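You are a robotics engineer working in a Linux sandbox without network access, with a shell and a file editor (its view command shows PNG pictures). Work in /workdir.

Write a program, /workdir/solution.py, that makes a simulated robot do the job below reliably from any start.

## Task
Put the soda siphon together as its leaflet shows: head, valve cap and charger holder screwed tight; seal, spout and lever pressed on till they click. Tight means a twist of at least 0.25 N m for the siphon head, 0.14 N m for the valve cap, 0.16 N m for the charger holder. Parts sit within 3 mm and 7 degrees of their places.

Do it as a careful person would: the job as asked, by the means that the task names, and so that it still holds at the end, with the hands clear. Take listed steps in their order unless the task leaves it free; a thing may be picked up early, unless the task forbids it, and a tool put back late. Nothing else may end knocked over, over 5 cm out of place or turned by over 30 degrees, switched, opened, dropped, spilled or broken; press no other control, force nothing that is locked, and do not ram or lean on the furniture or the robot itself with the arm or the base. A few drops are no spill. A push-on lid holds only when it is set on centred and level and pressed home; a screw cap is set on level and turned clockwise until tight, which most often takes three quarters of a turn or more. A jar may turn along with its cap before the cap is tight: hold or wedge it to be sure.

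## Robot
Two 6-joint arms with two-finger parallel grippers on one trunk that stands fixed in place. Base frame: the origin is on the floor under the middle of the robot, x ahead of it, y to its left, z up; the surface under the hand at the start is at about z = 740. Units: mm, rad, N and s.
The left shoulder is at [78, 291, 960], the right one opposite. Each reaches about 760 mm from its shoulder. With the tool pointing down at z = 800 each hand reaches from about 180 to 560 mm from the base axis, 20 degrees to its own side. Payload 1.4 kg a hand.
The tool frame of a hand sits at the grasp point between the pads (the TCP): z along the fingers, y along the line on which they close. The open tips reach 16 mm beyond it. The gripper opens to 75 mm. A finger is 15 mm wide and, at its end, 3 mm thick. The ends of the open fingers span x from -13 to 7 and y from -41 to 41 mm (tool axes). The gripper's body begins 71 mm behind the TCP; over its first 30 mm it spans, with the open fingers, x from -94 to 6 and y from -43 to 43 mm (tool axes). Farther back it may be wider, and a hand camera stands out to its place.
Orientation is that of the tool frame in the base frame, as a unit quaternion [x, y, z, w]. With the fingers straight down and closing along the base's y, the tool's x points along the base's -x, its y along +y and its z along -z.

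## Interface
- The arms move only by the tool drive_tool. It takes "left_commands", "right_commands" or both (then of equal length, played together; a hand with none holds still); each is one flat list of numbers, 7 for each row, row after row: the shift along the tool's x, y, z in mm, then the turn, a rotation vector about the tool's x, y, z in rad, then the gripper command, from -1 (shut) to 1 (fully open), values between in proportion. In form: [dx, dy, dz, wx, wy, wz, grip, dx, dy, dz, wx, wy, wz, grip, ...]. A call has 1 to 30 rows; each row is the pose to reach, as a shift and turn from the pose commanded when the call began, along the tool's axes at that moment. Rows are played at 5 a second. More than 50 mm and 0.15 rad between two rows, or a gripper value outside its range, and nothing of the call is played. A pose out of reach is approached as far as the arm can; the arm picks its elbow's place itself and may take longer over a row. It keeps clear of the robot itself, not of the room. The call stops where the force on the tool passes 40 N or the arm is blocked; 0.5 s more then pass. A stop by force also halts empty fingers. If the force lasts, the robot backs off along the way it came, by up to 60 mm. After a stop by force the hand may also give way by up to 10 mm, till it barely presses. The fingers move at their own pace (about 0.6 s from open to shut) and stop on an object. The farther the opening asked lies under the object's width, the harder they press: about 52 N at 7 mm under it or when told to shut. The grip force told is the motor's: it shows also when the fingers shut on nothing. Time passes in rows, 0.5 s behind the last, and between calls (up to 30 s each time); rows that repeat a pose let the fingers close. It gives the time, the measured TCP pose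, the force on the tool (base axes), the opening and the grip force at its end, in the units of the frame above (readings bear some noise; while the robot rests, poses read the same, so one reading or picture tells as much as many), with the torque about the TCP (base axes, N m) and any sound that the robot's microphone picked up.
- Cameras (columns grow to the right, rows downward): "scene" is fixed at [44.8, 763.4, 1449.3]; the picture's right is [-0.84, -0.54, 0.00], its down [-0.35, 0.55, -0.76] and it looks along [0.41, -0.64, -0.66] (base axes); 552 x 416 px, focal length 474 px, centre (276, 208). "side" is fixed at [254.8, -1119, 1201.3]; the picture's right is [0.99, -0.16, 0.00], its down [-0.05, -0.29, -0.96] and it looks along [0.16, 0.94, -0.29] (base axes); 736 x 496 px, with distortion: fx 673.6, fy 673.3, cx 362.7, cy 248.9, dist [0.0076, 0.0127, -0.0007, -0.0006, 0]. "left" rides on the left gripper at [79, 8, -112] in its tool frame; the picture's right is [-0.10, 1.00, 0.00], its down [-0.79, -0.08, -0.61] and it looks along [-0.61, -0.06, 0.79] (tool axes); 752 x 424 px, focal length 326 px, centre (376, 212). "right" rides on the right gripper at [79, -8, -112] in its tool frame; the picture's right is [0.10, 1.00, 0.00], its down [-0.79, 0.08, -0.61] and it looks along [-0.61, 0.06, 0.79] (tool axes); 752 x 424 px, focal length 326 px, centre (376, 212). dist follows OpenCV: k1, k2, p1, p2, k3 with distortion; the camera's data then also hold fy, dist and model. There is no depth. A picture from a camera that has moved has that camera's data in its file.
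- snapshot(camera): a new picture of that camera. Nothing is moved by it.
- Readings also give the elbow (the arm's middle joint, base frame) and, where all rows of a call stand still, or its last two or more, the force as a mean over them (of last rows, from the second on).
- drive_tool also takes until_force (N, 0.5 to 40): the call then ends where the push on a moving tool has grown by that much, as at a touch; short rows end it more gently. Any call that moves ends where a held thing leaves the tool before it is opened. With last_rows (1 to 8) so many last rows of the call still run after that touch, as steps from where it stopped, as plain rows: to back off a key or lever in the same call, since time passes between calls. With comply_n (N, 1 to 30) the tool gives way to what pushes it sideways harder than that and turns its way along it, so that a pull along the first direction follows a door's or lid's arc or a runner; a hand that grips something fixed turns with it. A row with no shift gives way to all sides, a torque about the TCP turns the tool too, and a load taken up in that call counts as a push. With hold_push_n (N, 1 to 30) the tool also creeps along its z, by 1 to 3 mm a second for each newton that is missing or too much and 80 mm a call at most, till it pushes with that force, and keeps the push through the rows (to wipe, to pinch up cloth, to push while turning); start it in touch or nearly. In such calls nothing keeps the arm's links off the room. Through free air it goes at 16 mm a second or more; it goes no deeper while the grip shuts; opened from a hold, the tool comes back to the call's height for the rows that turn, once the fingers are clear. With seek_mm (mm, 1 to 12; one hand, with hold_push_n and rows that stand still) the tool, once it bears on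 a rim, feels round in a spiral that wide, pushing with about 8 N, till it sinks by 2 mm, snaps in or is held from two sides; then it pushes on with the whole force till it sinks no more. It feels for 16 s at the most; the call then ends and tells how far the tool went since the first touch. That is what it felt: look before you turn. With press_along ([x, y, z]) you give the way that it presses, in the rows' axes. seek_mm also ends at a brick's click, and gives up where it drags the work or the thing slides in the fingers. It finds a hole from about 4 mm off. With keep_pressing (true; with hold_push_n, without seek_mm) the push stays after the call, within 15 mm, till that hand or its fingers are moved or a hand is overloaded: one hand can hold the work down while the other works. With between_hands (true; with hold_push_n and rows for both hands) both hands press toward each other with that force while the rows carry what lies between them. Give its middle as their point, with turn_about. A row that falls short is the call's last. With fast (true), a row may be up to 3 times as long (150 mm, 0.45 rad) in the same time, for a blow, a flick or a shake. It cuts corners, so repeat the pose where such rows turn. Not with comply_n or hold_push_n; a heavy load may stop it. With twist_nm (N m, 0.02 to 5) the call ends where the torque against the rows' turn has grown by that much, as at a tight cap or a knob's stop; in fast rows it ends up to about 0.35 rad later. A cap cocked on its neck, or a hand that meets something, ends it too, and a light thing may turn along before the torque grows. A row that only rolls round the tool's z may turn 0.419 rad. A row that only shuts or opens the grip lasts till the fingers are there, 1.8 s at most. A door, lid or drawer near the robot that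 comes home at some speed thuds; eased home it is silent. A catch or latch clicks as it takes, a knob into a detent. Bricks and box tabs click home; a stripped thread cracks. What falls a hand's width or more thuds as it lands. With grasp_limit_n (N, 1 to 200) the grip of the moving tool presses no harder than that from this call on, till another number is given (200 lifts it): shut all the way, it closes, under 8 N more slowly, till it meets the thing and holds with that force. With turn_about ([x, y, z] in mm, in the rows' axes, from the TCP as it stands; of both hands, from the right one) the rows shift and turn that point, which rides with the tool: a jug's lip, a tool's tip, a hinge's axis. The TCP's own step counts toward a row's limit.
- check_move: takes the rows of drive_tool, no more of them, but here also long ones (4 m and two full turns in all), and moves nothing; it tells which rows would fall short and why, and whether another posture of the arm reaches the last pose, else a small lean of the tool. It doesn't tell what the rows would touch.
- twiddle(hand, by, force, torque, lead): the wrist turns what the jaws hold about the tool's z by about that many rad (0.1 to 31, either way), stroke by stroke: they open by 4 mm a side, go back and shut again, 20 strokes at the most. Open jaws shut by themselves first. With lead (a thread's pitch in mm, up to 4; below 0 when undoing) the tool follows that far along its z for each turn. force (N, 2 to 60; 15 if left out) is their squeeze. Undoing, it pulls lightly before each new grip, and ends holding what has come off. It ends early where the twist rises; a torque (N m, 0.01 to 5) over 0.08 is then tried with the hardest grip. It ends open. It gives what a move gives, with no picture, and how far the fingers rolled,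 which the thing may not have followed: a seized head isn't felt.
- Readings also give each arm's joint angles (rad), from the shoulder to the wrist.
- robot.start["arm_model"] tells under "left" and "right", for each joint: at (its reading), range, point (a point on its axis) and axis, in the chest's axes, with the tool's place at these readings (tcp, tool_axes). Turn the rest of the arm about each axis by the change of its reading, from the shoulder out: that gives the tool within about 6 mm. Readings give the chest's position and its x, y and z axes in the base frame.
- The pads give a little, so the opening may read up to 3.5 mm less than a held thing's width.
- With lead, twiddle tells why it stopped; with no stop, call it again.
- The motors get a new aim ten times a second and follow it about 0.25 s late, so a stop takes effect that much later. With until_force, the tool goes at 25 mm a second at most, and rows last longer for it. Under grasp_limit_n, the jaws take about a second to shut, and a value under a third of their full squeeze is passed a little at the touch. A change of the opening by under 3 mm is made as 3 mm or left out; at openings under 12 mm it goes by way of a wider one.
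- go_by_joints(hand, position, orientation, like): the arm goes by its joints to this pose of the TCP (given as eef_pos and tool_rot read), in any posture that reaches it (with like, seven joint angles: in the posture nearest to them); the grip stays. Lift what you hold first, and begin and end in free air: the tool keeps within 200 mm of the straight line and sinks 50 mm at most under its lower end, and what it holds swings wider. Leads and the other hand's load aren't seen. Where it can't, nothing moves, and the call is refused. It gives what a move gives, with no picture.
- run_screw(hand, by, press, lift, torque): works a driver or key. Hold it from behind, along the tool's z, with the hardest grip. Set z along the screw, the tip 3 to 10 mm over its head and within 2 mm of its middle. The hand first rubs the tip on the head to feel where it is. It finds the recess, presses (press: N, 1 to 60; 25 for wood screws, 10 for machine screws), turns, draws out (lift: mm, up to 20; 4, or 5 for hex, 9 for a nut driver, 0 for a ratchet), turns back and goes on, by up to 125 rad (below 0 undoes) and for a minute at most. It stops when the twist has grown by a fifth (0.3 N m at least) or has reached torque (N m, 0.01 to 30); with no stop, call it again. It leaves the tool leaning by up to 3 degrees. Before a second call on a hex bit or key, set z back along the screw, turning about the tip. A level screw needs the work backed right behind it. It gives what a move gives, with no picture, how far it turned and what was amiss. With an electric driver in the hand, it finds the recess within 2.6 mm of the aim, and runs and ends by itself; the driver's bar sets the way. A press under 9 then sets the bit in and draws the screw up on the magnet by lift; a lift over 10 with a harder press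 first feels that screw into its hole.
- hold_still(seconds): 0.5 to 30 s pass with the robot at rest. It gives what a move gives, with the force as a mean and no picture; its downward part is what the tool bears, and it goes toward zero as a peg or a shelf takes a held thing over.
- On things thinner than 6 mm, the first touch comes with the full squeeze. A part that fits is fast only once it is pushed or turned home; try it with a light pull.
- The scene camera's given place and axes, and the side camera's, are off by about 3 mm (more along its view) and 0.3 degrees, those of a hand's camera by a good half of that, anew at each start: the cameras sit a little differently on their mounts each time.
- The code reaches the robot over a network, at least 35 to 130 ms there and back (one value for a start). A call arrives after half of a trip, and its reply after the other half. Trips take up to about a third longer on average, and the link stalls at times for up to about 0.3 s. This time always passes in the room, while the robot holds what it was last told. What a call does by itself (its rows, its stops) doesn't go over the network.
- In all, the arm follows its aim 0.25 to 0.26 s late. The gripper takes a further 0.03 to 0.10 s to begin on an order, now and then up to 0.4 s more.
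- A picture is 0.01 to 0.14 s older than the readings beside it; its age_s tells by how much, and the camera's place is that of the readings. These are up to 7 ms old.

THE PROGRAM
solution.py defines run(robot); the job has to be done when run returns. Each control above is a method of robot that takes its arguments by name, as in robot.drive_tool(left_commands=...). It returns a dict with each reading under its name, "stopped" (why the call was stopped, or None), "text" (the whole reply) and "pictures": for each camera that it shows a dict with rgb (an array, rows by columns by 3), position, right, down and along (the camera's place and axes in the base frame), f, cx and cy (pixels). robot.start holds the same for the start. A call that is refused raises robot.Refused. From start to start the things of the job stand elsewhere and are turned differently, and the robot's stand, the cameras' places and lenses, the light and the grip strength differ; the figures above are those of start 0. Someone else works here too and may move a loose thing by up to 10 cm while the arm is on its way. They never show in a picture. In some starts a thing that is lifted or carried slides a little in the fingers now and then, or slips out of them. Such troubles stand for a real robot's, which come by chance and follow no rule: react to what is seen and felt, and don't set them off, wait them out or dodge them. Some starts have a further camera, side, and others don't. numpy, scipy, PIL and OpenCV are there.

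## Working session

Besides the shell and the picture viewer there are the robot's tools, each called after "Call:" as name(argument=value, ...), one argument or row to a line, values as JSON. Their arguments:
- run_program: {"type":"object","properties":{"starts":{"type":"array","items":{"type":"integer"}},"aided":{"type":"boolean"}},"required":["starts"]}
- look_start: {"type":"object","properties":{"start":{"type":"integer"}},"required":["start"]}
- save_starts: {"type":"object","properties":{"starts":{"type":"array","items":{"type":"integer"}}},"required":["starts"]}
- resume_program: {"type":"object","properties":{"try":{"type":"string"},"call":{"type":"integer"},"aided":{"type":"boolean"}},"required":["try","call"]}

Start 0 reads:
time_s: 0.0
left_eef_pos: [288.8, 170.5, 1032.4]
left_tool_rot: [0.002, 1.0, 0.002, 0.004]
left_ft_force: [-0.7, 0.0, -0.9]
left_ft_torque: [0.0, -0.01, -0.01]
left_gripper_width: 75.0
left_gripper_force: 0.0
left_joint angles: [0.447, 0.129, 0.0, 1.477, 1.531, 1.576, 0.443]
left_elbow: [109.1, 276.8, 1222.0]
right_eef_pos: [397.5, -300.6, 885.0]
right_tool_rot: [-0.003, 1.0, -0.002, -0.003]
right_ft_force: [-0.4, 0.8, 0.4]
right_ft_torque: [0.0, -0.04, -0.01]
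right_gripper_width: 75.0
right_gripper_force: 0.1
right_joint angles: [0.0, 0.473, 0.0, 1.62, 1.054, 1.574, -0.003]
right_elbow: [199.9, -300.0, 1195.1]
chest position: [-0.0, 0.0, 960.0]
chest axes: [[1.0, 0.0, 0.0], [0.0, 1.0, 0.0], [0.0, 0.0, 1.0]]
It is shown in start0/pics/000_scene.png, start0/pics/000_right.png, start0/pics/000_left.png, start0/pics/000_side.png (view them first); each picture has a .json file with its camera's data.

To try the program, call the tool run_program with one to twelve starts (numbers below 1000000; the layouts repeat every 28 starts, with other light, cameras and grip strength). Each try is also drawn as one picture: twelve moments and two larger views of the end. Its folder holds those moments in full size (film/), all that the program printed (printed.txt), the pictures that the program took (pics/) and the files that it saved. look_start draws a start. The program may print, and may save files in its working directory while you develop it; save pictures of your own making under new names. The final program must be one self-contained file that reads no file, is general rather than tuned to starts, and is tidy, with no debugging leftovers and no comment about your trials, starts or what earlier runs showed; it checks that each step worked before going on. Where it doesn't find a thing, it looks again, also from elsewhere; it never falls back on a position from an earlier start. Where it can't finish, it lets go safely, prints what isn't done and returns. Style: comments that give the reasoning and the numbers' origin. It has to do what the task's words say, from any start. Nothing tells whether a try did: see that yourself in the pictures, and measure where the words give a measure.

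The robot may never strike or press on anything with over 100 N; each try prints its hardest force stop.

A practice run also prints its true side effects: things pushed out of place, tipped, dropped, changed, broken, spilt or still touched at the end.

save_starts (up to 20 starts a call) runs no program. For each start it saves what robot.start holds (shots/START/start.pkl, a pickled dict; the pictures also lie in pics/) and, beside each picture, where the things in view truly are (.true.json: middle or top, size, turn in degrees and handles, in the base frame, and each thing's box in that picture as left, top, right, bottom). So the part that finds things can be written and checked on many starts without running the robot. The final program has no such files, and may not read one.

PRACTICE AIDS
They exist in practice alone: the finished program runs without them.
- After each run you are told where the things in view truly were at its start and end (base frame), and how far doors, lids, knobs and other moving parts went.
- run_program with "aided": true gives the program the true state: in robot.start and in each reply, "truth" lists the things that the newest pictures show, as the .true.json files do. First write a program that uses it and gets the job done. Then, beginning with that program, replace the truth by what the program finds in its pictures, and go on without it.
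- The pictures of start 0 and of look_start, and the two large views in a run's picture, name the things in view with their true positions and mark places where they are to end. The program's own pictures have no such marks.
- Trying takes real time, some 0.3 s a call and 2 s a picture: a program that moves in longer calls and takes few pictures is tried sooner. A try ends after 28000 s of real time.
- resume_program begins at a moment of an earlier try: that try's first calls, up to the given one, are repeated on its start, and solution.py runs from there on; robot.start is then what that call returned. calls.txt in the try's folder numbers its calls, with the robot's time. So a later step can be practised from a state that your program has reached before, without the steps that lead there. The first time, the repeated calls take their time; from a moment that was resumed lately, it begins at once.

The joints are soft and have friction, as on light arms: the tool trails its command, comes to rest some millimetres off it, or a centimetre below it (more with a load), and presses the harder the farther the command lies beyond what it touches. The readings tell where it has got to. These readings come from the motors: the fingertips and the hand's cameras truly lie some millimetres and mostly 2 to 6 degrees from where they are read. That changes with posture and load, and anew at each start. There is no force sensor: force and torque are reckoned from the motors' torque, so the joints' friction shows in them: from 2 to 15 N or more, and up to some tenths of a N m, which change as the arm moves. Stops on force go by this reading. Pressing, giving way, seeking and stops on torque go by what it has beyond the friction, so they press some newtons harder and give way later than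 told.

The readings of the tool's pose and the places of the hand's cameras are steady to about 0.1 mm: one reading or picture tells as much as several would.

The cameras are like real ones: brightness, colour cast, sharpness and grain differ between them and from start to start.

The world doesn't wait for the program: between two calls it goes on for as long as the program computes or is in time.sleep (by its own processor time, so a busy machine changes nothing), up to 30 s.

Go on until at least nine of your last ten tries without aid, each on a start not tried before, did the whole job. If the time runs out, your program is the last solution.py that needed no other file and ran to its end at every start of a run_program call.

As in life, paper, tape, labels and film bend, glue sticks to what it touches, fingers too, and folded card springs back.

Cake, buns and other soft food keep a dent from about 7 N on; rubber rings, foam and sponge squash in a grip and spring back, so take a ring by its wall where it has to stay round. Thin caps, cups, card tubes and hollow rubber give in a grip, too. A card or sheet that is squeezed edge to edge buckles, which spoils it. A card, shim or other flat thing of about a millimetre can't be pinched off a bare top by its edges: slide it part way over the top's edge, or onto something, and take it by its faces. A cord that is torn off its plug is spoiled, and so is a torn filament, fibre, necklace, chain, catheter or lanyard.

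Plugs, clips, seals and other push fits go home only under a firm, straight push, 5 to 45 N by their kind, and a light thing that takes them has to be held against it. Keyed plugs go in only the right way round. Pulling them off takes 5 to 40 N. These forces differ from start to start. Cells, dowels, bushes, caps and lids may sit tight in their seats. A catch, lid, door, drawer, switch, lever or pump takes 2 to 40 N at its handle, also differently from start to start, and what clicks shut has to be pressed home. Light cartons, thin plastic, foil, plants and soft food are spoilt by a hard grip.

```bash
cd /workdir; ls -laR . | head -100; nproc; free -g; python3 -c "import cv2, numpy, scipy; print(cv2.__version__, numpy.__version__, scipy.__version__)"
```

```text
.:
total 16
drwxr-xr-x  4 agent agent 4096 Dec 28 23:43 .
drwxr-xr-x 22 root  root  4096 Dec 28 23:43 ..
drwxr-xr-x  2 agent agent 4096 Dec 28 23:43 pics
drwxr-xr-x  3 agent agent 4096 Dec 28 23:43 start0

./pics:
total 8
drwxr-xr-x 2 agent agent 4096 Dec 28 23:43 .
drwxr-xr-x 4 agent agent 4096 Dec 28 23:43 ..

./start0:
total 12
drwxr-xr-x 3 agent agent 4096 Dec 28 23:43 .
drwxr-xr-x 4 agent agent 4096 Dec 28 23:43 ..
drwxr-xr-x 2 agent agent 4096 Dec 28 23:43 pics

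./start0/pics:
total 1684
drwxr-xr-x 2 agent agent   4096 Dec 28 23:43 .
drwxr-xr-x 3 agent agent   4096 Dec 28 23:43 ..
-rw-r--r-- 1 agent agent    197 Jan  1  1970 000_left.json
-rw-r--r-- 1 agent agent 444764 Jan  1  1970 000_left.png
-rw-r--r-- 1 agent agent    197 Jan  1  1970 000_right.json
-rw-r--r-- 1 agent agent 456937 Jan  1  1970 000_right.png
-rw-r--r-- 1 agent agent    193 Jan  1  1970 000_scene.json
-rw-r--r-- 1 agent agent 349760 Jan  1  1970 000_scene.png
-rw-r--r-- 1 agent agent    276 Jan  1  1970 000_side.json
-rw-r--r-- 1 agent agent 438514 Jan  1  1970 000_side.png
2
               total        used        free      shared  buff/cache   available
Mem:               3           0           3           0           0           3
Swap:              0           0           0
4.12.0 2.3.5 1.16.1
```

View /workdir/start0/pics/000_scene.png

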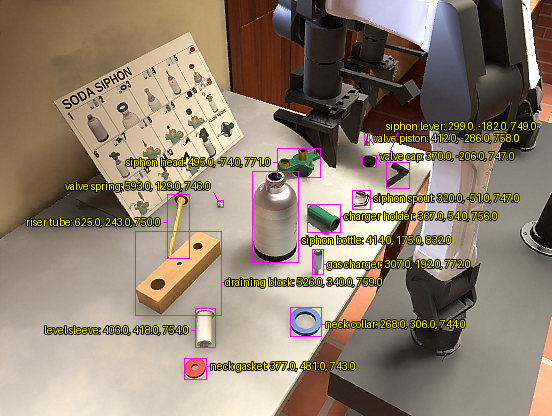

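View /workdir/start0/pics/000_right.png

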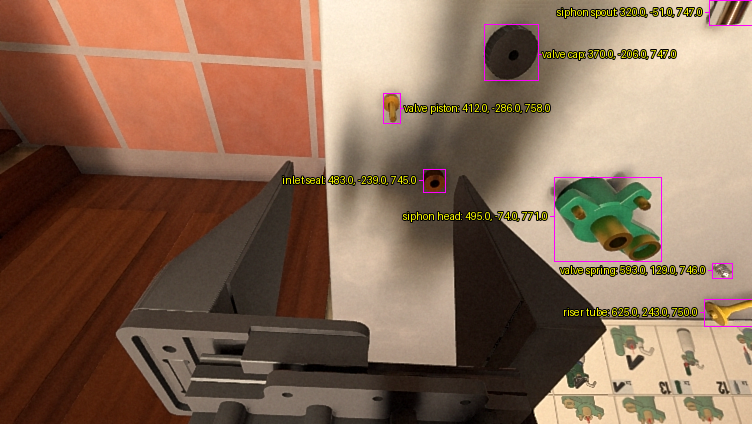

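View /workdir/start0/pics/000_left.png

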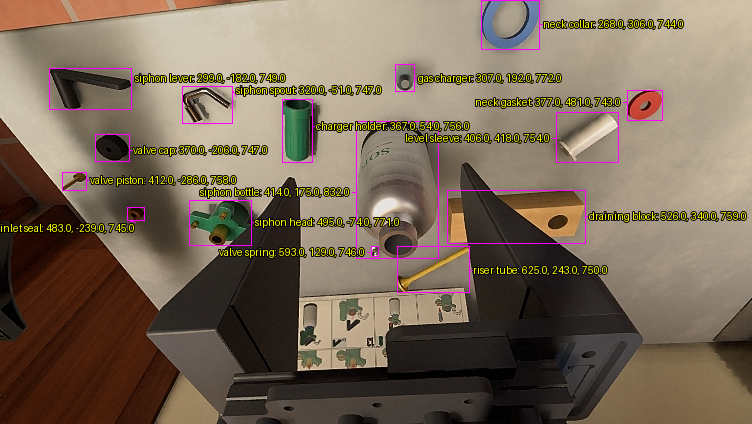

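View /workdir/start0/pics/000_side.png

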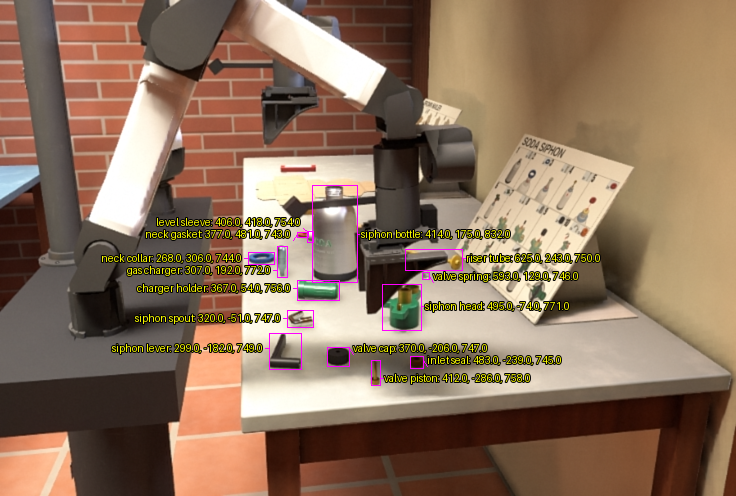

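Call:
save_starts(
  starts=[0,1,2,3,4,5,6,7,8,9,10,11,12,13],
)

```text
shots/0: start.pkl, pics/000_scene.true.json, pics/000_right.true.json, pics/000_left.true.json, pics/000_side.true.json
shots/1: start.pkl, pics/000_scene.true.json, pics/000_right.true.json, pics/000_left.true.json, pics/000_side.true.json
shots/2: start.pkl, pics/000_scene.true.json, pics/000_right.true.json, pics/000_left.true.json, pics/000_side.true.json
shots/3: start.pkl, pics/000_scene.true.json, pics/000_right.true.json, pics/000_left.true.json, pics/000_side.true.json
shots/4: start.pkl, pics/000_scene.true.json, pics/000_right.true.json, pics/000_left.true.json, pics/000_side.true.json
shots/5: start.pkl, pics/000_scene.true.json, pics/000_right.true.json, pics/000_left.true.json, pics/000_side.true.json
shots/6: start.pkl, pics/000_scene.true.json, pics/000_right.true.json, pics/000_left.true.json, pics/000_side.true.json
shots/7: start.pkl, pics/000_scene.true.json, pics/000_right.true.json, pics/000_left.true.json, pics/000_side.true.json
shots/8: start.pkl, pics/000_scene.true.json, pics/000_right.true.json, pics/000_left.true.json, pics/000_side.true.json
shots/9: start.pkl, pics/000_scene.true.json, pics/000_right.true.json, pics/000_left.true.json, pics/000_side.true.json
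shots/10: start.pkl, pics/000_scene.true.json, pics/000_right.true.json, pics/000_left.true.json, pics/000_side.true.json
shots/11: start.pkl, pics/000_scene.true.json, pics/000_right.true.json, pics/000_left.true.json, pics/000_side.true.json
shots/12: start.pkl, pics/000_scene.true.json, pics/000_right.true.json, pics/000_left.true.json, pics/000_side.true.json
shots/13: start.pkl, pics/000_scene.true.json, pics/000_right.true.json, pics/000_left.true.json, pics/000_side.true.json
```

```bash
cd /workdir; cat start0/pics/*.json; ls -R shots | head -40
```

```text
{"position": [209.4, 177.6, 1144.1], "right": [0.1012, 0.9948, 0.0043], "down": [0.7818, -0.0822, 0.6181], "along": [0.6154, -0.0592, -0.7861], "f": 326.2, "cx": 376.0, "cy": 212.0, "age_s": 0.052}{"position": [319.2, -308.3, 997.8], "right": [-0.1019, 0.9948, -0.0033], "down": [0.7886, 0.0828, 0.6093], "along": [0.6064, 0.0595, -0.7929], "f": 326.2, "cx": 376.0, "cy": 212.0, "age_s": 0.037}{"position": [44.8, 763.4, 1449.3], "right": [-0.844, -0.5364, 0.0], "down": [-0.3517, 0.5534, -0.755], "along": [0.405, -0.6372, -0.6557], "f": 474.0, "cx": 276.0, "cy": 208.0, "age_s": 0.055}{"position": [254.8, -1119.0, 1201.3], "right": [0.9864, -0.1641, 0.0], "down": [-0.0481, -0.2893, -0.956], "along": [0.1569, 0.9431, -0.2933], "f": 673.6, "cx": 362.7, "cy": 248.9, "fy": 673.3, "dist": [0.0076, 0.0127, -0.0007, -0.0006, 0], "model": "radial", "age_s": 0.049}shots:
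0
1
10
11
12
13
2
3
4
5
6
7
8
9

shots/0:
pics
start.pkl

shots/0/pics:
000_left.json
000_left.png
000_left.true.json
000_right.json
000_right.png
000_right.true.json
000_scene.json
000_scene.png
000_scene.true.json
000_side.json
000_side.png
000_side.true.json

shots/1:
pics
start.pkl

shots/1/pics:
000_left.json
```

```bash
cd /workdir; cat shots/0/pics/000_scene.true.json; echo; python3 -c "
import pickle
d=pickle.load(open('shots/0/start.pkl','rb'))
for k,v in d.items():
    if k=='pictures':
        for c,p in v.items(): print(c,{a:(b if a!='rgb' else b.shape) for a,b in p.items()})
    else: print(k,v)
"
```

```text
{"time_s": 0.0, "things": [{"name": "siphon bottle", "centre": [414.0, 175.0, 832.0], "size": [89.0, 89.0, 185.0], "yaw": -50.0, "tilt": 0, "foot_top_z": [740.0, 925.0], "box": [252, 171, 298, 262]}, {"name": "neck collar", "centre": [268.0, 306.0, 744.0], "size": [56.0, 56.0, 9.0], "yaw": 5.0, "tilt": 0, "foot_top_z": [740.0, 749.0], "box": [290, 307, 321, 336]}, {"name": "level sleeve", "centre": [406.0, 418.0, 754.0], "size": [35.0, 35.0, 59.0], "yaw": 26.0, "tilt": 85, "foot_top_z": [729.0, 779.0], "box": [195, 308, 215, 347]}, {"name": "riser tube", "centre": [625.0, 243.0, 750.0], "size": [32.0, 32.0, 180.0], "yaw": 33.0, "tilt": 86, "foot_top_z": [724.0, 775.0], "box": [167, 194, 189, 258]}, {"name": "neck gasket", "centre": [377.0, 481.0, 743.0], "size": [34.0, 34.0, 6.0], "yaw": -98.0, "tilt": 0, "foot_top_z": [740.0, 746.0], "box": [184, 358, 206, 379]}, {"name": "valve piston", "centre": [412.0, -286.0, 758.0], "size": [13.0, 13.0, 36.0], "yaw": -124.0, "tilt": 0, "foot_top_z": [740.0, 776.0], "box": [364, 133, 369, 145]}, {"name": "valve spring", "centre": [593.0, 129.0, 746.0], "size": [12.0, 12.0, 13.0], "yaw": 56.0, "tilt": 0, "foot_top_z":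 [740.0, 753.0], "box": [217, 200, 223, 207]}, {"name": "gas charger", "centre": [307.0, 192.0, 772.0], "size": [18.0, 18.0, 64.0], "yaw": -24.0, "tilt": 0, "foot_top_z": [740.0, 804.0], "box": [312, 249, 323, 274]}, {"name": "siphon head", "centre": [495.0, -74.0, 771.0], "size": [117.0, 68.0, 62.0], "yaw": 64.0, "tilt": 0, "foot_top_z": [740.0, 802.0], "box": [277, 148, 320, 177]}, {"name": "valve cap", "centre": [370.0, -206.0, 747.0], "size": [32.0, 32.0, 15.0], "yaw": -4.0, "tilt": 0, "foot_top_z": [740.0, 755.0], "box": [362, 155, 376, 167]}, {"name": "inlet seal", "centre": [483.0, -239.0, 745.0], "size": [19.0, 19.0, 10.0], "yaw": -167.0, "tilt": 0, "foot_top_z": [740.0, 750.0]}, {"name": "charger holder", "centre": [367.0, 54.0, 756.0], "size": [35.0, 33.0, 73.0], "yaw": 75.0, "tilt": 92, "foot_top_z": [738.0, 774.0], "box": [307, 204, 340, 232]}, {"name": "siphon spout", "centre": [320.0, -51.0, 747.0], "size": [59.0, 16.0, 37.0], "yaw": -79.0, "tilt": 92, "foot_top_z": [736.0, 757.0], "box": [352, 190, 370, 209]}, {"name": "siphon lever", "centre": [299.0, -182.0, 749.0], "size": [21.0, 86.0, 44.0], "yaw": 74.0, "tilt": 90, "foot_top_z": [737.0, 762.0], "box": [386, 162, 409, 188]}, {"name": "draining block", "centre": [526.0, 340.0, 759.0], "size": [180.0, 56.0, 38.0], "yaw": -90.0, "tilt": 0, "foot_top_z": [740.0, 778.0], "box": [135, 231, 221, 315]}]}
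stopped None
text time_s: 0.0
left_eef_pos: [288.8, 170.5, 1032.4]
left_tool_rot: [0.002, 1.0, 0.002, 0.004]
left_ft_force: [-0.7, 0.0, -0.9]
left_ft_torque: [0.0, -0.01, -0.01]
left_gripper_width: 75.0
left_gripper_force: 0.0
left_joint angles: [0.447, 0.129, 0.0, 1.477, 1.531, 1.576, 0.443]
left_elbow: [109.1, 276.8, 1222.0]
right_eef_pos: [397.5, -300.6, 885.0]
right_tool_rot: [-0.003, 1.0, -0.002, -0.003]
right_ft_force: [-0.4, 0.8, 0.4]
right_ft_torque: [0.0, -0.04, -0.01]
right_gripper_width: 75.0
right_gripper_force: 0.1
right_joint angles: [0.0, 0.473, 0.0, 1.62, 1.054, 1.574, -0.003]
right_elbow: [199.9, -300.0, 1195.1]
chest position: [-0.0, 0.0, 960.0]
chest axes: [[1.0, 0.0, 0.0], [0.0, 1.0, 0.0], [0.0, 0.0, 1.0]]
time_s 0.0
left_eef_pos [288.8, 170.5, 1032.4]
left_tool_rot [0.002, 1.0, 0.002, 0.004]
left_ft_force [-0.7, 0.0, -0.9]
left_ft_torque [0.0, -0.01, -0.01]
left_gripper_width 75.0
left_gripper_force 0.0
left_joint angles [0.447, 0.129, 0.0, 1.477, 1.531, 1.576, 0.443]
left_elbow [109.1, 276.8, 1222.0]
right_eef_pos [397.5, -300.6, 885.0]
right_tool_rot [-0.003, 1.0, -0.002, -0.003]
right_ft_force [-0.4, 0.8, 0.4]
right_ft_torque [0.0, -0.04, -0.01]
right_gripper_width 75.0
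right_gripper_force 0.1
right_joint angles [0.0, 0.473, 0.0, 1.62, 1.054, 1.574, -0.003]
right_elbow [199.9, -300.0, 1195.1]
chest position [-0.0, 0.0, 960.0]
chest axes [[1.0, 0.0, 0.0], [0.0, 1.0, 0.0], [0.0, 0.0, 1.0]]
scene {'position': array([  44.8,  763.4, 1449.3]), 'right': array([-0.844 , -0.5364,  0.    ]), 'down': array([-0.3517,  0.5534, -0.755 ]), 'along': array([ 0.405 , -0.6372, -0.6557]), 'f': 474.0, 'cx': 276.0, 'cy': 208.0, 'age_s': 0.055, 'rgb': (416, 552, 3)}
right {'position': array([ 319.2, -308.3,  997.8]), 'right': array([-0.1019,  0.9948, -0.0033]), 'down': array([0.7886, 0.0828, 0.6093]), 'along': array([ 0.6064,  0.0595, -0.7929]), 'f': 326.2, 'cx': 376.0, 'cy': 212.0, 'age_s': 0.037, 'rgb': (424, 752, 3)}
left {'position': array([ 209.4,  177.6, 1144.1]), 'right': array([0.1012, 0.9948, 0.0043]), 'down': array([ 0.7818, -0.0822,  0.6181]), 'along': array([ 0.6154, -0.0592, -0.7861]), 'f': 326.2, 'cx': 376.0, 'cy': 212.0, 'age_s': 0.052, 'rgb': (424, 752, 3)}
side {'position': array([  254.8, -1119. ,  1201.3]), 'right': array([ 0.9864, -0.1641,  0.    ]), 'down': array([-0.0481, -0.2893, -0.956 ]), 'along': array([ 0.1569,  0.9431, -0.2933]), 'f': 673.6, 'cx': 362.7, 'cy': 248.9, 'fy': 673.3, 'dist': array([ 0.0076,  0.0127, -0.0007, -0.0006,  0.    ]), 'model': 'radial', 'age_s': 0.049, 'rgb': (496, 736, 3)}
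arm_model {'left': {'at': [0.4468, 0.12915, 0.0, 1.47655, 1.531, 1.57638, 0.44279], 'range': [[-2.58309, 3.01942], [-1.53589, 2.05949], [0.0, 0.0], [0.03491, 3.05433], [-1.53589, 1.53589], [0.03491, 3.10669], [-2.05949, 2.05949]], 'point': [[60.0, 300.0, -40.9], [78.0, 291.3, 0.0], [78.0, 291.3, 0.0], [108.7, 276.7, 261.8], [331.4, 170.0, 313.2], [367.4, 152.8, 239.4], [332.0, 169.9, 203.9]], 'axis': [[0.0, 0.0, -1.0], [0.432, 0.9019, 0.0], [0.0, 0.0, 0.0], [0.432, 0.9019, 0.0], [0.432, 0.9019, 0.0], [0.9018, -0.432, 0.0049], [-0.0069, -0.003, 1.0]], 'slides': [False, False, False, False, False, False, False], 'tcp': [288.9, 170.5, 72.6], 'tool_axes': [[-1.0, 0.0039, -0.0068], [0.0039, 1.0, 0.003], [0.0069, 0.003, -1.0]]}, 'right': {'at': [0.00052, 0.47298, 0.0, 1.61932, 1.05366, 1.57499, -0.00419], 'range': [[-2.58309, 3.01942], [-1.53589, 2.05949], [0.0, 0.0], [0.03491, 3.05433], [-1.53589, 1.53589], [0.03491, 3.10669], [-2.05949, 2.05949]], 'point': [[60.0, -300.0, -40.9], [80.0, -300.0, 0.0], [80.0, -300.0, 0.0], [200.2, -299.9, 235.0], [442.6, -299.8, 165.0], [481.7, -299.8, 90.8], [442.1, -300.0, 55.7]], 'axis': [[0.0, 0.0, 1.0], [-0.0005, 1.0, 0.0], [0.0, 0.0, 0.0], [-0.0005, 1.0, 0.0], [-0.0005, 1.0, 0.0], [-1.0, -0.0005, 0.0044], [-0.0044, -0.0041, -1.0]], 'slides': [False, False, False, False, False, False, False], 'tcp': [397.5, -300.7, -75.1], 'tool_axes': [[-1.0, -0.0047, 0.0045], [-0.0047, 1.0, -0.0041], [-0.0044, -0.0041, -1.0]]}}
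```

Call:
save_starts(
  starts=[14,15,16,17,18,19,20,21,22,23,24,25,26,27],
)

```text
shots/14: start.pkl, pics/000_scene.true.json, pics/000_right.true.json, pics/000_left.true.json, pics/000_side.true.json
shots/15: start.pkl, pics/000_scene.true.json, pics/000_right.true.json, pics/000_left.true.json, pics/000_side.true.json
shots/16: start.pkl, pics/000_scene.true.json, pics/000_right.true.json, pics/000_left.true.json, pics/000_side.true.json
shots/17: start.pkl, pics/000_scene.true.json, pics/000_right.true.json, pics/000_left.true.json, pics/000_side.true.json
shots/18: start.pkl, pics/000_scene.true.json, pics/000_right.true.json, pics/000_left.true.json, pics/000_side.true.json
shots/19: start.pkl, pics/000_scene.true.json, pics/000_right.true.json, pics/000_left.true.json, pics/000_side.true.json
shots/20: start.pkl, pics/000_scene.true.json, pics/000_right.true.json, pics/000_left.true.json, pics/000_side.true.json
shots/21: start.pkl, pics/000_scene.true.json, pics/000_right.true.json, pics/000_left.true.json, pics/000_side.true.json
shots/22: start.pkl, pics/000_scene.true.json, pics/000_right.true.json, pics/000_left.true.json, pics/000_side.true.json
shots/23: start.pkl, pics/000_scene.true.json, pics/000_right.true.json, pics/000_left.true.json, pics/000_side.true.json
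shots/24: start.pkl, pics/000_scene.true.json, pics/000_right.true.json, pics/000_left.true.json, pics/000_side.true.json
shots/25: start.pkl, pics/000_scene.true.json, pics/000_right.true.json, pics/000_left.true.json, pics/000_side.true.json
shots/26: start.pkl, pics/000_scene.true.json, pics/000_right.true.json, pics/000_left.true.json, pics/000_side.true.json
shots/27: start.pkl, pics/000_scene.true.json, pics/000_right.true.json, pics/000_left.true.json, pics/000_side.true.json
```

```bash
cd /workdir; mkdir -p tools view; cat > tools/lay.py <<'E'
import json,glob,pickle
import numpy as np
for s in range(28):
    T={}
    for f in glob.glob(f'shots/{s}/pics/*.true.json'):
        for t in json.load(open(f))['things']: T[t['name']]=t
    d=pickle.load(open(f'shots/{s}/start.pkl','rb'))
    print('==',s,list(d['pictures']),d['left_eef_pos'],d['right_eef_pos'],d['chest position'], d['pictures']['scene']['position'],d['pictures']['scene']['f'],d['pictures']['left']['f'])
    for n in sorted(T):
        t=T[n]; print('   %-16s'%n,t['centre'],t['size'],t['yaw'],t['tilt'],t['foot_top_z'], {k:v for k,v in t.items() if k not in('name','centre','size','yaw','tilt','foot_top_z','box')})
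E
python3 tools/lay.py > view/lay.txt; head -130 view/lay.txt; grep == view/lay.txt
```

```text
== 0 ['scene', 'right', 'left', 'side'] [288.8, 170.5, 1032.4] [397.5, -300.6, 885.0] [-0.0, 0.0, 960.0] [  44.8  763.4 1449.3] 474.0 326.2
   charger holder   [367.0, 54.0, 756.0] [35.0, 33.0, 73.0] 75.0 92 [738.0, 774.0] {}
   draining block   [526.0, 340.0, 759.0] [180.0, 56.0, 38.0] -90.0 0 [740.0, 778.0] {}
   gas charger      [307.0, 192.0, 772.0] [18.0, 18.0, 64.0] -24.0 0 [740.0, 804.0] {}
   inlet seal       [483.0, -239.0, 745.0] [19.0, 19.0, 10.0] -167.0 0 [740.0, 750.0] {}
   level sleeve     [406.0, 418.0, 754.0] [35.0, 35.0, 59.0] 26.0 85 [729.0, 779.0] {}
   neck collar      [268.0, 306.0, 744.0] [56.0, 56.0, 9.0] 5.0 0 [740.0, 749.0] {}
   neck gasket      [377.0, 481.0, 743.0] [34.0, 34.0, 6.0] -98.0 0 [740.0, 746.0] {}
   riser tube       [625.0, 243.0, 750.0] [32.0, 32.0, 180.0] 33.0 86 [724.0, 775.0] {}
   siphon bottle    [414.0, 175.0, 832.0] [89.0, 89.0, 185.0] -50.0 0 [740.0, 925.0] {}
   siphon head      [495.0, -74.0, 771.0] [117.0, 68.0, 62.0] 64.0 0 [740.0, 802.0] {}
   siphon lever     [299.0, -182.0, 749.0] [21.0, 86.0, 44.0] 74.0 90 [737.0, 762.0] {}
   siphon spout     [320.0, -51.0, 747.0] [59.0, 16.0, 37.0] -79.0 92 [736.0, 757.0] {}
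   valve cap        [370.0, -206.0, 747.0] [32.0, 32.0, 15.0] -4.0 0 [740.0, 755.0] {}
   valve piston     [412.0, -286.0, 758.0] [13.0, 13.0, 36.0] -124.0 0 [740.0, 776.0] {}
   valve spring     [593.0, 129.0, 746.0] [12.0, 12.0, 13.0] 56.0 0 [740.0, 753.0] {}
== 1 ['scene', 'right', 'left', 'side'] [307.1, 299.2, 1032.5] [288.4, -168.0, 1032.4] [0.2, 0.0, 959.9] [  10.4 -678.  1415.5] 435.2 326.2
== 0 ['scene', 'right', 'left', 'side'] [288.8, 170.5, 1032.4] [397.5, -300.6, 885.0] [-0.0, 0.0, 960.0] [  44.8  763.4 1449.3] 474.0 326.2
== 1 ['scene', 'right', 'left', 'side'] [307.1, 299.2, 1032.5] [288.4, -168.0, 1032.4] [0.2, 0.0, 959.9] [  10.4 -678.  1415.5] 435.2 326.2Traceback (most recent call last):
  File "/workdir/tools/lay.py", line 10, in <module>
    t=T[n]; print('   %-16s'%n,t['centre'],t['size'],t['yaw'],t['tilt'],t['foot_top_z'], {k:v for k,v in t.items() if k not in('name','centre','size','yaw','tilt','foot_top_z','box')})
                                           ~^^^^^^^^
KeyError: 'size'
```

```bash
cd /workdir; python3 -c "
from PIL import Image
for k in range(3):
    W=Image.new('RGB',(552*3,416*3))
    for i in range(9):
        im=Image.open(f'shots/{k*9+i}/pics/000_scene.png'); W.paste(im.resize((552,416)),(i%3*552,i//3*416))
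    W.save(f'view/scenes{k}.png')
"
```

```text
(no output)
```

View /workdir/view/scenes0.png

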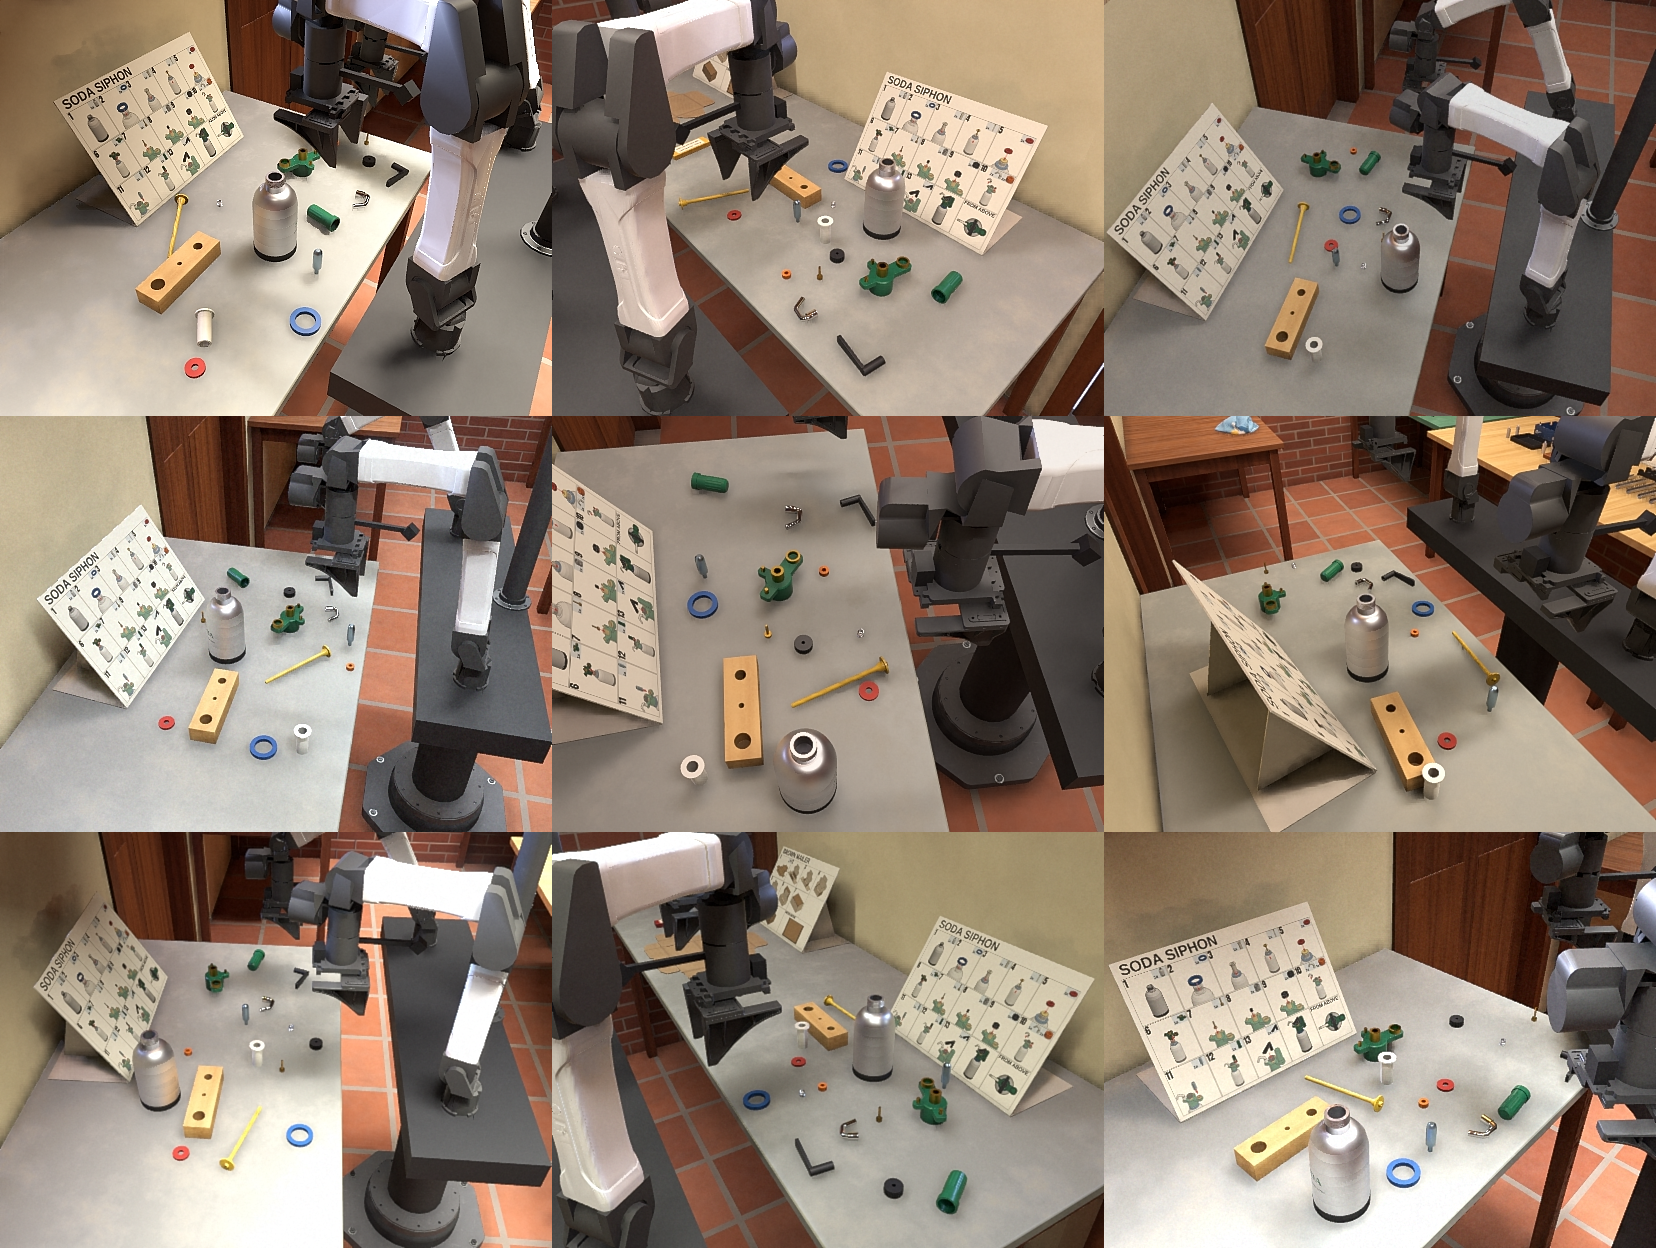

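```bash
cd /workdir; cat > tools/lay.py <<'E'
import json,glob,pickle
import numpy as np
A={}
for s in range(28):
    T={}
    for f in glob.glob(f'shots/{s}/pics/*.true.json'):
        for t in json.load(open(f))['things']: T[t['name']]=t
    d=pickle.load(open(f'shots/{s}/start.pkl','rb'))
    print('==',s,list(d['pictures']),d['left_eef_pos'],d['right_eef_pos'],d['chest position'], d['pictures']['scene']['position'],d['pictures']['scene']['f'],d['pictures']['left']['f'], 'dist' in d['pictures']['left'],'dist' in d['pictures']['scene'])
    for n in sorted(T):
        t=T[n]; A.setdefault(n,[]).append((s,t))
for n in sorted(A):
    print(n)
    for s,t in A[n]:
        print('   %2d'%s,*[ (v if not isinstance(v,list) else [int(x) if isinstance(x,float) else x for x in v]) for k,v in t.items() if k not in('name','box')])
E
python3 tools/lay.py > view/lay.txt; grep == view/lay.txt; grep -v '^ \|==' view/lay.txt; grep -A28 '^siphon bottle\|^siphon head\|^level sl' view/lay.txt
```

```text
== 0 ['scene', 'right', 'left', 'side'] [288.8, 170.5, 1032.4] [397.5, -300.6, 885.0] [-0.0, 0.0, 960.0] [  44.8  763.4 1449.3] 474.0 326.2 False False
== 1 ['scene', 'right', 'left', 'side'] [307.1, 299.2, 1032.5] [288.4, -168.0, 1032.4] [0.2, 0.0, 959.9] [  10.4 -678.  1415.5] 435.2 326.2 False False
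== 2 ['scene', 'right', 'left', 'side'] [272.9, 194.4, 1033.8] [399.7, -301.4, 884.6] [0.1, 0.0, 960.1] [ 208.2  960.9 1878.2] 571.5 326.2 False False
== 3 ['scene', 'right', 'left', 'side'] [306.5, 249.1, 1033.2] [399.4, -301.3, 884.6] [0.0, 0.1, 960.2] [ 256.  1191.7 1668.6] 571.5 326.2 False False
== 4 ['scene', 'right', 'left', 'side'] [297.4, 259.9, 1033.9] [400.5, -298.5, 884.6] [-0.1, 0.2, 959.9] [ 527.5  624.6 1635.8] 571.5 326.2 False False
== 5 ['scene', 'right', 'left', 'side'] [307.7, 298.8, 1033.2] [270.6, -287.6, 1033.7] [0.1, -0.1, 959.9] [ 764.9  644.6 1413.5] 443.6 326.2 False False
== 6 ['scene', 'right', 'left', 'side'] [265.2, 202.8, 1033.9] [400.0, -299.2, 884.7] [-0.0, -0.2, 959.9] [ 352.4 1072.7 1677.6] 571.5 326.2 False False
== 7 ['scene', 'right', 'left', 'side'] [316.3, 300.8, 1031.9] [241.7, -126.3, 1033.9] [0.1, 0.0, 960.0] [  96.5 -719.3 1395.8] 501.5 326.2 False False
== 8 ['scene', 'right', 'left', 'side'] [307.9, 300.6, 1033.5] [240.6, -129.4, 1034.0] [0.1, 0.0, 960.2] [ 619.9  722.4 1464.8] 571.5 326.2 False False
== 9 ['scene', 'right', 'left', 'side'] [275.2, 188.3, 1033.9] [400.0, -299.6, 884.5] [0.1, 0.1, 960.0] [  -7.3  848.5 1452.6] 509.9 326.2 False False
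== 10 ['scene', 'right', 'left', 'side'] [285.7, 172.2, 1032.9] [399.8, -301.1, 884.8] [-0.1, 0.2, 960.1] [  73.6 -347.  1716.2] 432.6 326.2 False False
== 11 ['scene', 'right', 'left', 'side'] [307.7, 301.0, 1033.4] [208.2, -507.9, 1033.7] [-0.1, 0.0, 960.0] [ 232.9 -785.7 1569.9] 485.0 326.2 False False
== 12 ['scene', 'right', 'left', 'side'] [311.9, 241.5, 1032.5] [400.1, -300.6, 884.5] [0.0, -0.1, 960.1] [ 589.6 -151.  1822.5] 513.3 326.2 False False
== 13 ['scene', 'right', 'left', 'side'] [251.5, 108.7, 1032.5] [283.1, -176.5, 1033.3] [0.1, -0.0, 959.9] [ 547.7  679.  1619.3] 384.3 326.2 False False
== 14 ['scene', 'right', 'left', 'side'] [308.2, 299.0, 1032.1] [251.0, -110.1, 1032.7] [0.1, -0.1, 960.1] [ 123.4 -696.4 1369.6] 448.0 326.2 False False
== 15 ['scene', 'right', 'left', 'side'] [280.1, 182.5, 1033.2] [400.1, -301.4, 884.8] [0.1, 0.0, 960.2] [ -91.2 1013.3 1724.1] 571.5 326.2 False False
== 16 ['scene', 'right', 'left', 'side'] [274.3, 191.1, 1033.8] [400.5, -298.9, 884.8] [0.0, -0.2, 959.9] [ 193.3  766.2 1532.8] 429.5 326.2 False False
== 17 ['scene', 'right', 'left', 'side'] [241.2, 131.1, 1033.6] [400.1, -301.0, 884.5] [-0.2, 0.1, 960.0] [  92.3 1029.  1671.2] 571.5 326.2 False False
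== 18 ['scene', 'right', 'left', 'side'] [306.2, 299.7, 1033.2] [271.0, -286.9, 1033.8] [0.0, -0.1, 960.2] [ 310.1 -747.1 1583.6] 446.2 326.2 False False
== 19 ['scene', 'right', 'left', 'side'] [308.5, 299.1, 1032.9] [256.3, -463.8, 1033.2] [0.1, 0.0, 959.9] [ 820.7 -661.8 1474.6] 438.4 326.2 False False
== 20 ['scene', 'right', 'left', 'side'] [306.9, 299.3, 1030.5] [248.1, -471.8, 1029.8] [0.0, 0.0, 960.1] [ 530.7 -669.2 1617.8] 452.8 326.2 False False
== 21 ['scene', 'right', 'left', 'side'] [243.8, 475.3, 1032.3] [399.7, -301.0, 884.5] [-0.1, 0.0, 960.1] [ 219.2  602.1 1669.4] 514.4 326.2 False False
== 22 ['scene', 'right', 'left', 'side'] [231.0, 487.5, 1031.5] [399.3, -301.5, 884.4] [-0.1, 0.1, 960.1] [ 289.9  638.7 1695.2] 503.6 326.2 False False
== 23 ['scene', 'right', 'left', 'side'] [310.9, 299.2, 1032.8] [255.3, -465.8, 1033.2] [0.0, -0.0, 960.1] [ 390.9 -969.8 1847.6] 571.5 326.2 False False
== 24 ['scene', 'right', 'left', 'side'] [307.6, 300.5, 1033.1] [301.2, -254.1, 1033.6] [0.1, 0.0, 960.1] [ 332.9 -796.8 1554.6] 432.1 326.2 False False
== 25 ['scene', 'right', 'left', 'side'] [309.6, 301.1, 1031.8] [285.4, -175.4, 1033.0] [-0.0, -0.0, 960.1] [ 670.3  570.2 1667.2] 455.0 326.2 False False
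== 26 ['scene', 'right', 'left', 'side'] [307.3, 301.0, 1033.7] [220.6, -500.9, 1033.9] [0.1, -0.1, 960.0] [ 762.3 -734.3 1502.8] 427.2 326.2 False False
== 27 ['scene', 'right', 'left', 'side'] [250.6, 108.0, 1032.6] [397.4, -301.6, 884.7] [0.1, -0.2, 960.1] [ 333.5  660.8 1513.9] 464.7 326.2 False False
brown mailer right inner wall
charger holder
draining block
gas charger
inlet seal
level sleeve
neck collar
neck gasket
riser tube
siphon bottle
siphon head
siphon lever
siphon spout
valve cap
valve piston
valve spring
walnut fudge bar
level sleeve
    0 [406, 418, 754] [35, 35, 59] 26.0 85 [729, 779]
    1 [508, -121, 769] [35, 35, 59] -152.0 0 [740, 799]
    2 [498, 459, 769] [35, 35, 59] 82.0 0 [740, 799]
    3 [373, 455, 769] [35, 35, 59] 174.0 0 [740, 799]
    4 [699, 339, 769] [35, 35, 59] -46.0 0 [740, 799]
    5 [522, 326, 769] [35, 35, 59] 156.0 0 [740, 799]
    6 [476, 94, 769] [35, 35, 59] -118.0 0 [740, 799]
    7 [556, 201, 769] [35, 35, 59] -173.0 0 [740, 799]
    8 [577, -157, 769] [35, 35, 59] 28.0 0 [740, 799]
    9 [485, 239, 769] [35, 35, 59] -75.0 0 [740, 799]
   10 [519, 344, 769] [35, 35, 59] -169.0 0 [740, 799]
   11 [449, 227, 754] [35, 35, 59] 113.0 85 [729, 779]
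   12 [550, 260, 769] [35, 35, 59] 123.0 0 [740, 799]
   13 [307, 373, 769] [35, 35, 59] -75.0 0 [740, 799]
   14 [327, 254, 769] [35, 35, 59] -139.0 0 [740, 799]
   15 [674, 346, 769] [35, 35, 59] 62.0 0 [740, 799]
   16 [309, 470, 769] [35, 35, 59] -70.0 0 [740, 799]
   17 [631, 413, 769] [35, 35, 59] 24.0 0 [740, 799]
   18 [618, -54, 769] [35, 35, 59] 61.0 0 [740, 799]
   19 [564, 34, 769] [35, 35, 59] 1.0 0 [740, 799]
   20 [655, -39, 769] [35, 35, 59] 163.0 0 [740, 799]
   21 [434, 270, 769] [35, 35, 59] -89.0 0 [740, 799]
   22 [590, 214, 769] [35, 35, 59] -157.0 0 [740, 799]
   23 [604, 28, 769] [35, 35, 59] 143.0 0 [740, 799]
   24 [489, -22, 769] [35, 35, 59] -178.0 0 [740, 799]
   25 [401, 126, 769] [35, 35, 59] -58.0 0 [740, 799]
   26 [490, 134, 769] [35, 35, 59] 40.0 0 [740, 799]
   27 [569, -3, 769] [35, 35, 59] 60.0 0 [740, 799]
--
siphon bottle
    0 [414, 175, 832] [89, 89, 185] -50.0 0 [740, 925]
    1 [635, -179, 832] [89, 89, 185] 83.0 0 [740, 925]
    2 [377, 214, 832] [89, 89, 185] 6.0 0 [740, 925]
    3 [605, 203, 832] [89, 89, 185] 122.0 0 [740, 925]
    4 [531, 369, 832] [89, 89, 185] -89.0 0 [740, 925]
    5 [497, 18, 832] [89, 89, 185] -52.0 0 [740, 925]
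    6 [680, 222, 832] [89, 89, 185] 76.0 0 [740, 925]
    7 [643, 29, 832] [89, 89, 185] 132.0 0 [740, 925]
    8 [659, 134, 832] [89, 89, 185] 110.0 0 [740, 925]
    9 [574, 187, 832] [89, 89, 185] -92.0 0 [740, 925]
   10 [591, 180, 832] [89, 89, 185] -60.0 0 [740, 925]
   11 [630, -14, 832] [89, 89, 185] -177.0 0 [740, 925]
   12 [609, 30, 832] [89, 89, 185] 73.0 0 [740, 925]
   13 [512, -115, 832] [89, 89, 185] -107.0 0 [740, 925]
   14 [524, 27, 832] [89, 89, 185] 177.0 0 [740, 925]
   15 [577, 164, 832] [89, 89, 185] 42.0 0 [740, 925]
   16 [601, 138, 832] [89, 89, 185] -106.0 0 [740, 925]
   17 [498, 81, 832] [89, 89, 185] 15.0 0 [740, 925]
   18 [649, -155, 832] [89, 89, 185] 31.0 0 [740, 925]
   19 [369, 155, 832] [89, 89, 185] -176.0 0 [740, 925]
   20 [515, -28, 832] [89, 89, 185] -100.0 0 [740, 925]
   21 [554, 108, 832] [89, 89, 185] -52.0 0 [740, 925]
   22 [375, 145, 832] [89, 89, 185] 134.0 0 [740, 925]
   23 [486, 132, 832] [89, 89, 185] 9.0 0 [740, 925]
   24 [549, -136, 832] [89, 89, 185] 106.0 0 [740, 925]
   25 [552, 27, 832] [89, 89, 185] -102.0 0 [740, 925]
   26 [523, -126, 832] [89, 89, 185] -96.0 0 [740, 925]
   27 [374, 200, 832] [89, 89, 185] 143.0 0 [740, 925]
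siphon head
    0 [495, -74, 771] [117, 68, 62] 64.0 0 [740, 802]
    1 [507, -296, 771] [117, 68, 62] -12.0 0 [740, 802]
    2 [673, -82, 771] [117, 68, 62] 172.0 0 [740, 802]
    3 [472, 85, 771] [117, 68, 62] 66.0 0 [740, 802]
    4 [552, -18, 771] [117, 68, 62] -126.0 0 [740, 802]
    5 [621, -276, 771] [117, 68, 62] 83.0 0 [740, 802]
    6 [617, -202, 771] [117, 68, 62] 107.0 0 [740, 802]
    7 [654, -147, 771] [117, 68, 62] 66.0 0 [740, 802]
    8 [596, -257, 771] [117, 68, 62] -145.0 0 [740, 802]
    9 [505, 2, 771] [117, 68, 62] -93.0 0 [740, 802]
   10 [610, -16, 771] [117, 68, 62] 52.0 0 [740, 802]
   11 [679, -168, 771] [117, 68, 62] -152.0 0 [740, 802]
   12 [325, 153, 771] [117, 68, 62] 114.0 0 [740, 802]
   13 [265, 173, 771] [117, 68, 62] -176.0 0 [740, 802]
   14 [520, -111, 771] [117, 68, 62] -84.0 0 [740, 802]
   15 [592, -219, 771] [117, 68, 62] 82.0 0 [740, 802]
   16 [412, 186, 771] [117, 68, 62] 28.0 0 [740, 802]
   17 [581, -105, 771] [117, 68, 62] 152.0 0 [740, 802]
   18 [721, -359, 771] [117, 68, 62] -3.0 0 [740, 802]
   19 [555, -209, 771] [117, 68, 62] -15.0 0 [740, 802]
   20 [460, -233, 771] [117, 68, 62] 140.0 0 [740, 802]
   21 [728, -178, 771] [117, 68, 62] -174.0 0 [740, 802]
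   22 [633, 105, 771] [117, 68, 62] -99.0 0 [740, 802]
   23 [667, -117, 771] [117, 68, 62] 133.0 0 [740, 802]
   24 [463, -336, 771] [117, 68, 62] -177.0 0 [740, 802]
   25 [708, -266, 771] [117, 68, 62] -132.0 0 [740, 802]
   26 [648, -350, 771] [117, 68, 62] -58.0 0 [740, 802]
   27 [746, -428, 771] [117, 68, 62] -64.0 0 [740, 802]
```

```bash
cd /workdir; cat > tools/lay2.py <<'E'
import json,glob,pickle
import numpy as np
import matplotlib
E
python3 -c "import matplotlib" ; python3 -c "import torch"; python3 -c "import numba"; python3 -c "import sklearn";python3 -c "import mujoco"; which gcc g++ cc; python3 --version; pip list 2>/dev/null
python3 - <<'E'
import json,glob
import numpy as np
A={}
for s in range(28):
    T={}
    for f in glob.glob(f'/workdir/shots/{s}/pics/*.true.json'):
        for t in json.load(open(f))['things']: T[t['name']]=t
    for n,t in T.items(): A.setdefault(n,[]).append(t)
for n,L in A.items():
    if 'centre' not in L[0]: print(n,L[0]); continue
    c=np.array([t['centre'] for t in L]); print(n,len(L),c.min(0),c.max(0),set(tuple(t['size']) for t in L if 'size' in t),sorted(set((t.get('tilt'),t['centre'][2]) for t in L)))
E
```

```text
Python 3.13.15
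siphon bottle 28 [ 369. -179.  832.] [680. 369. 832.] {(89.0, 89.0, 185.0)} [(0, 832.0)]
neck collar 28 [ 266. -110.  744.] [742. 511. 744.] {(56.0, 56.0, 9.0)} [(0, 744.0)]
level sleeve 28 [ 307. -157.  754.] [699. 470. 769.] {(35.0, 35.0, 59.0)} [(0, 769.0), (85, 754.0)]
riser tube 28 [ 277. -119.  750.] [726. 385. 750.] {(32.0, 32.0, 180.0)} [(86, 750.0)]
neck gasket 28 [ 288. -137.  743.] [720. 540. 743.] {(34.0, 34.0, 6.0)} [(0, 743.0)]
valve piston 28 [ 230. -449.  758.] [744. 368. 758.] {(13.0, 13.0, 36.0)} [(0, 758.0)]
valve spring 28 [ 317. -445.  746.] [607. 267. 746.] {(12.0, 12.0, 13.0)} [(0, 746.0)]
gas charger 28 [ 268. -212.  751.] [770. 494. 772.] {(18.0, 18.0, 64.0)} [(0, 772.0), (94, 751.0)]
siphon head 28 [ 265. -428.  771.] [746. 186. 771.] {(117.0, 68.0, 62.0)} [(0, 771.0)]
valve cap 28 [ 320. -465.  747.] [670. 276. 747.] {(32.0, 32.0, 15.0)} [(0, 747.0)]
inlet seal 28 [ 306. -472.  745.] [647. 194. 745.] {(19.0, 19.0, 10.0)} [(0, 745.0)]
charger holder 28 [ 343. -489.  756.] [678. 143. 756.] {(35.0, 33.0, 73.0)} [(92, 756.0)]
siphon spout 28 [ 226. -270.  747.] [534.  62. 747.] {(59.0, 16.0, 37.0)} [(92, 747.0)]
siphon lever 28 [ 213. -421.  749.] [529. -35. 749.] {(21.0, 86.0, 44.0)} [(90, 749.0)]
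draining block 16 [522. 190. 759.] [626. 390. 759.] {(180.0, 56.0, 38.0)} [(0, 759.0)]
walnut fudge bar 11 [426. 460. 748.] [526. 660. 748.] {(125.0, 44.0, 17.0)} [(0, 748.0)]
brown mailer right inner wall 3 [434. 589. 741.] [434. 589. 741.] set() [(None, 741.0)]Traceback (most recent call last):
  File "<string>", line 1, in <module>
    import matplotlib
ModuleNotFoundError: No module named 'matplotlib'
Traceback (most recent call last):
  File "<string>", line 1, in <module>
    import torch
ModuleNotFoundError: No module named 'torch'
Traceback (most recent call last):
  File "<string>", line 1, in <module>
    import numba
ModuleNotFoundError: No module named 'numba'
Traceback (most recent call last):
  File "<string>", line 1, in <module>
    import sklearn
ModuleNotFoundError: No module named 'sklearn'
which: no gcc in (/usr/local/sbin:/usr/local/bin:/usr/sbin:/usr/bin:/sbin:/bin)
which: no g++ in (/usr/local/sbin:/usr/local/bin:/usr/sbin:/usr/bin:/sbin:/bin)
which: no cc in (/usr/local/sbin:/usr/local/bin:/usr/sbin:/usr/bin:/sbin:/bin)
```

```bash
cd /workdir; cat > tools/geo.py <<'E'
import numpy as np, json
def cam(f):
    return json.load(open(f))
def ray(c,u,v):
    d=np.array(c['along'])+np.array(c['right'])*(u-c['cx'])/c['f']+np.array(c['down'])*(v-c['cy'])/c.get('fy',c['f'])
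    return np.array(c['position']),d/np.linalg.norm(d)
def tri(rs):
    A=np.zeros((3,3));b=np.zeros(3)
    for p,d in rs:
        M=np.eye(3)-np.outer(d,d);A+=M;b+=M@p
    return np.linalg.solve(A,b)
def onz(c,u,v,z):
    p,d=ray(c,u,v);return p+d*(z-p[2])/d[2]
E
python3 - <<'E'
import sys; sys.path.insert(0,'/workdir/tools')
from geo import *
a=cam('/workdir/start0/pics/000_scene.json');b=cam('/workdir/start0/pics/000_side.json')
for p,q in [((55,97),(523,134)),((190,33),(634,167)),((244,138),(533,325))]:
    print(tri([ray(a,*p),ray(b,*q)]))
print(onz(a,134,224,740))
E
```

```text
[ 847.57682291  292.09953069 1010.49967592]
[ 864.91822954 -122.2823033  1004.38783257]
[ 713.3751087  -124.49802108  741.7420315 ]
[717.43355953 286.67783951 740.        ]
```

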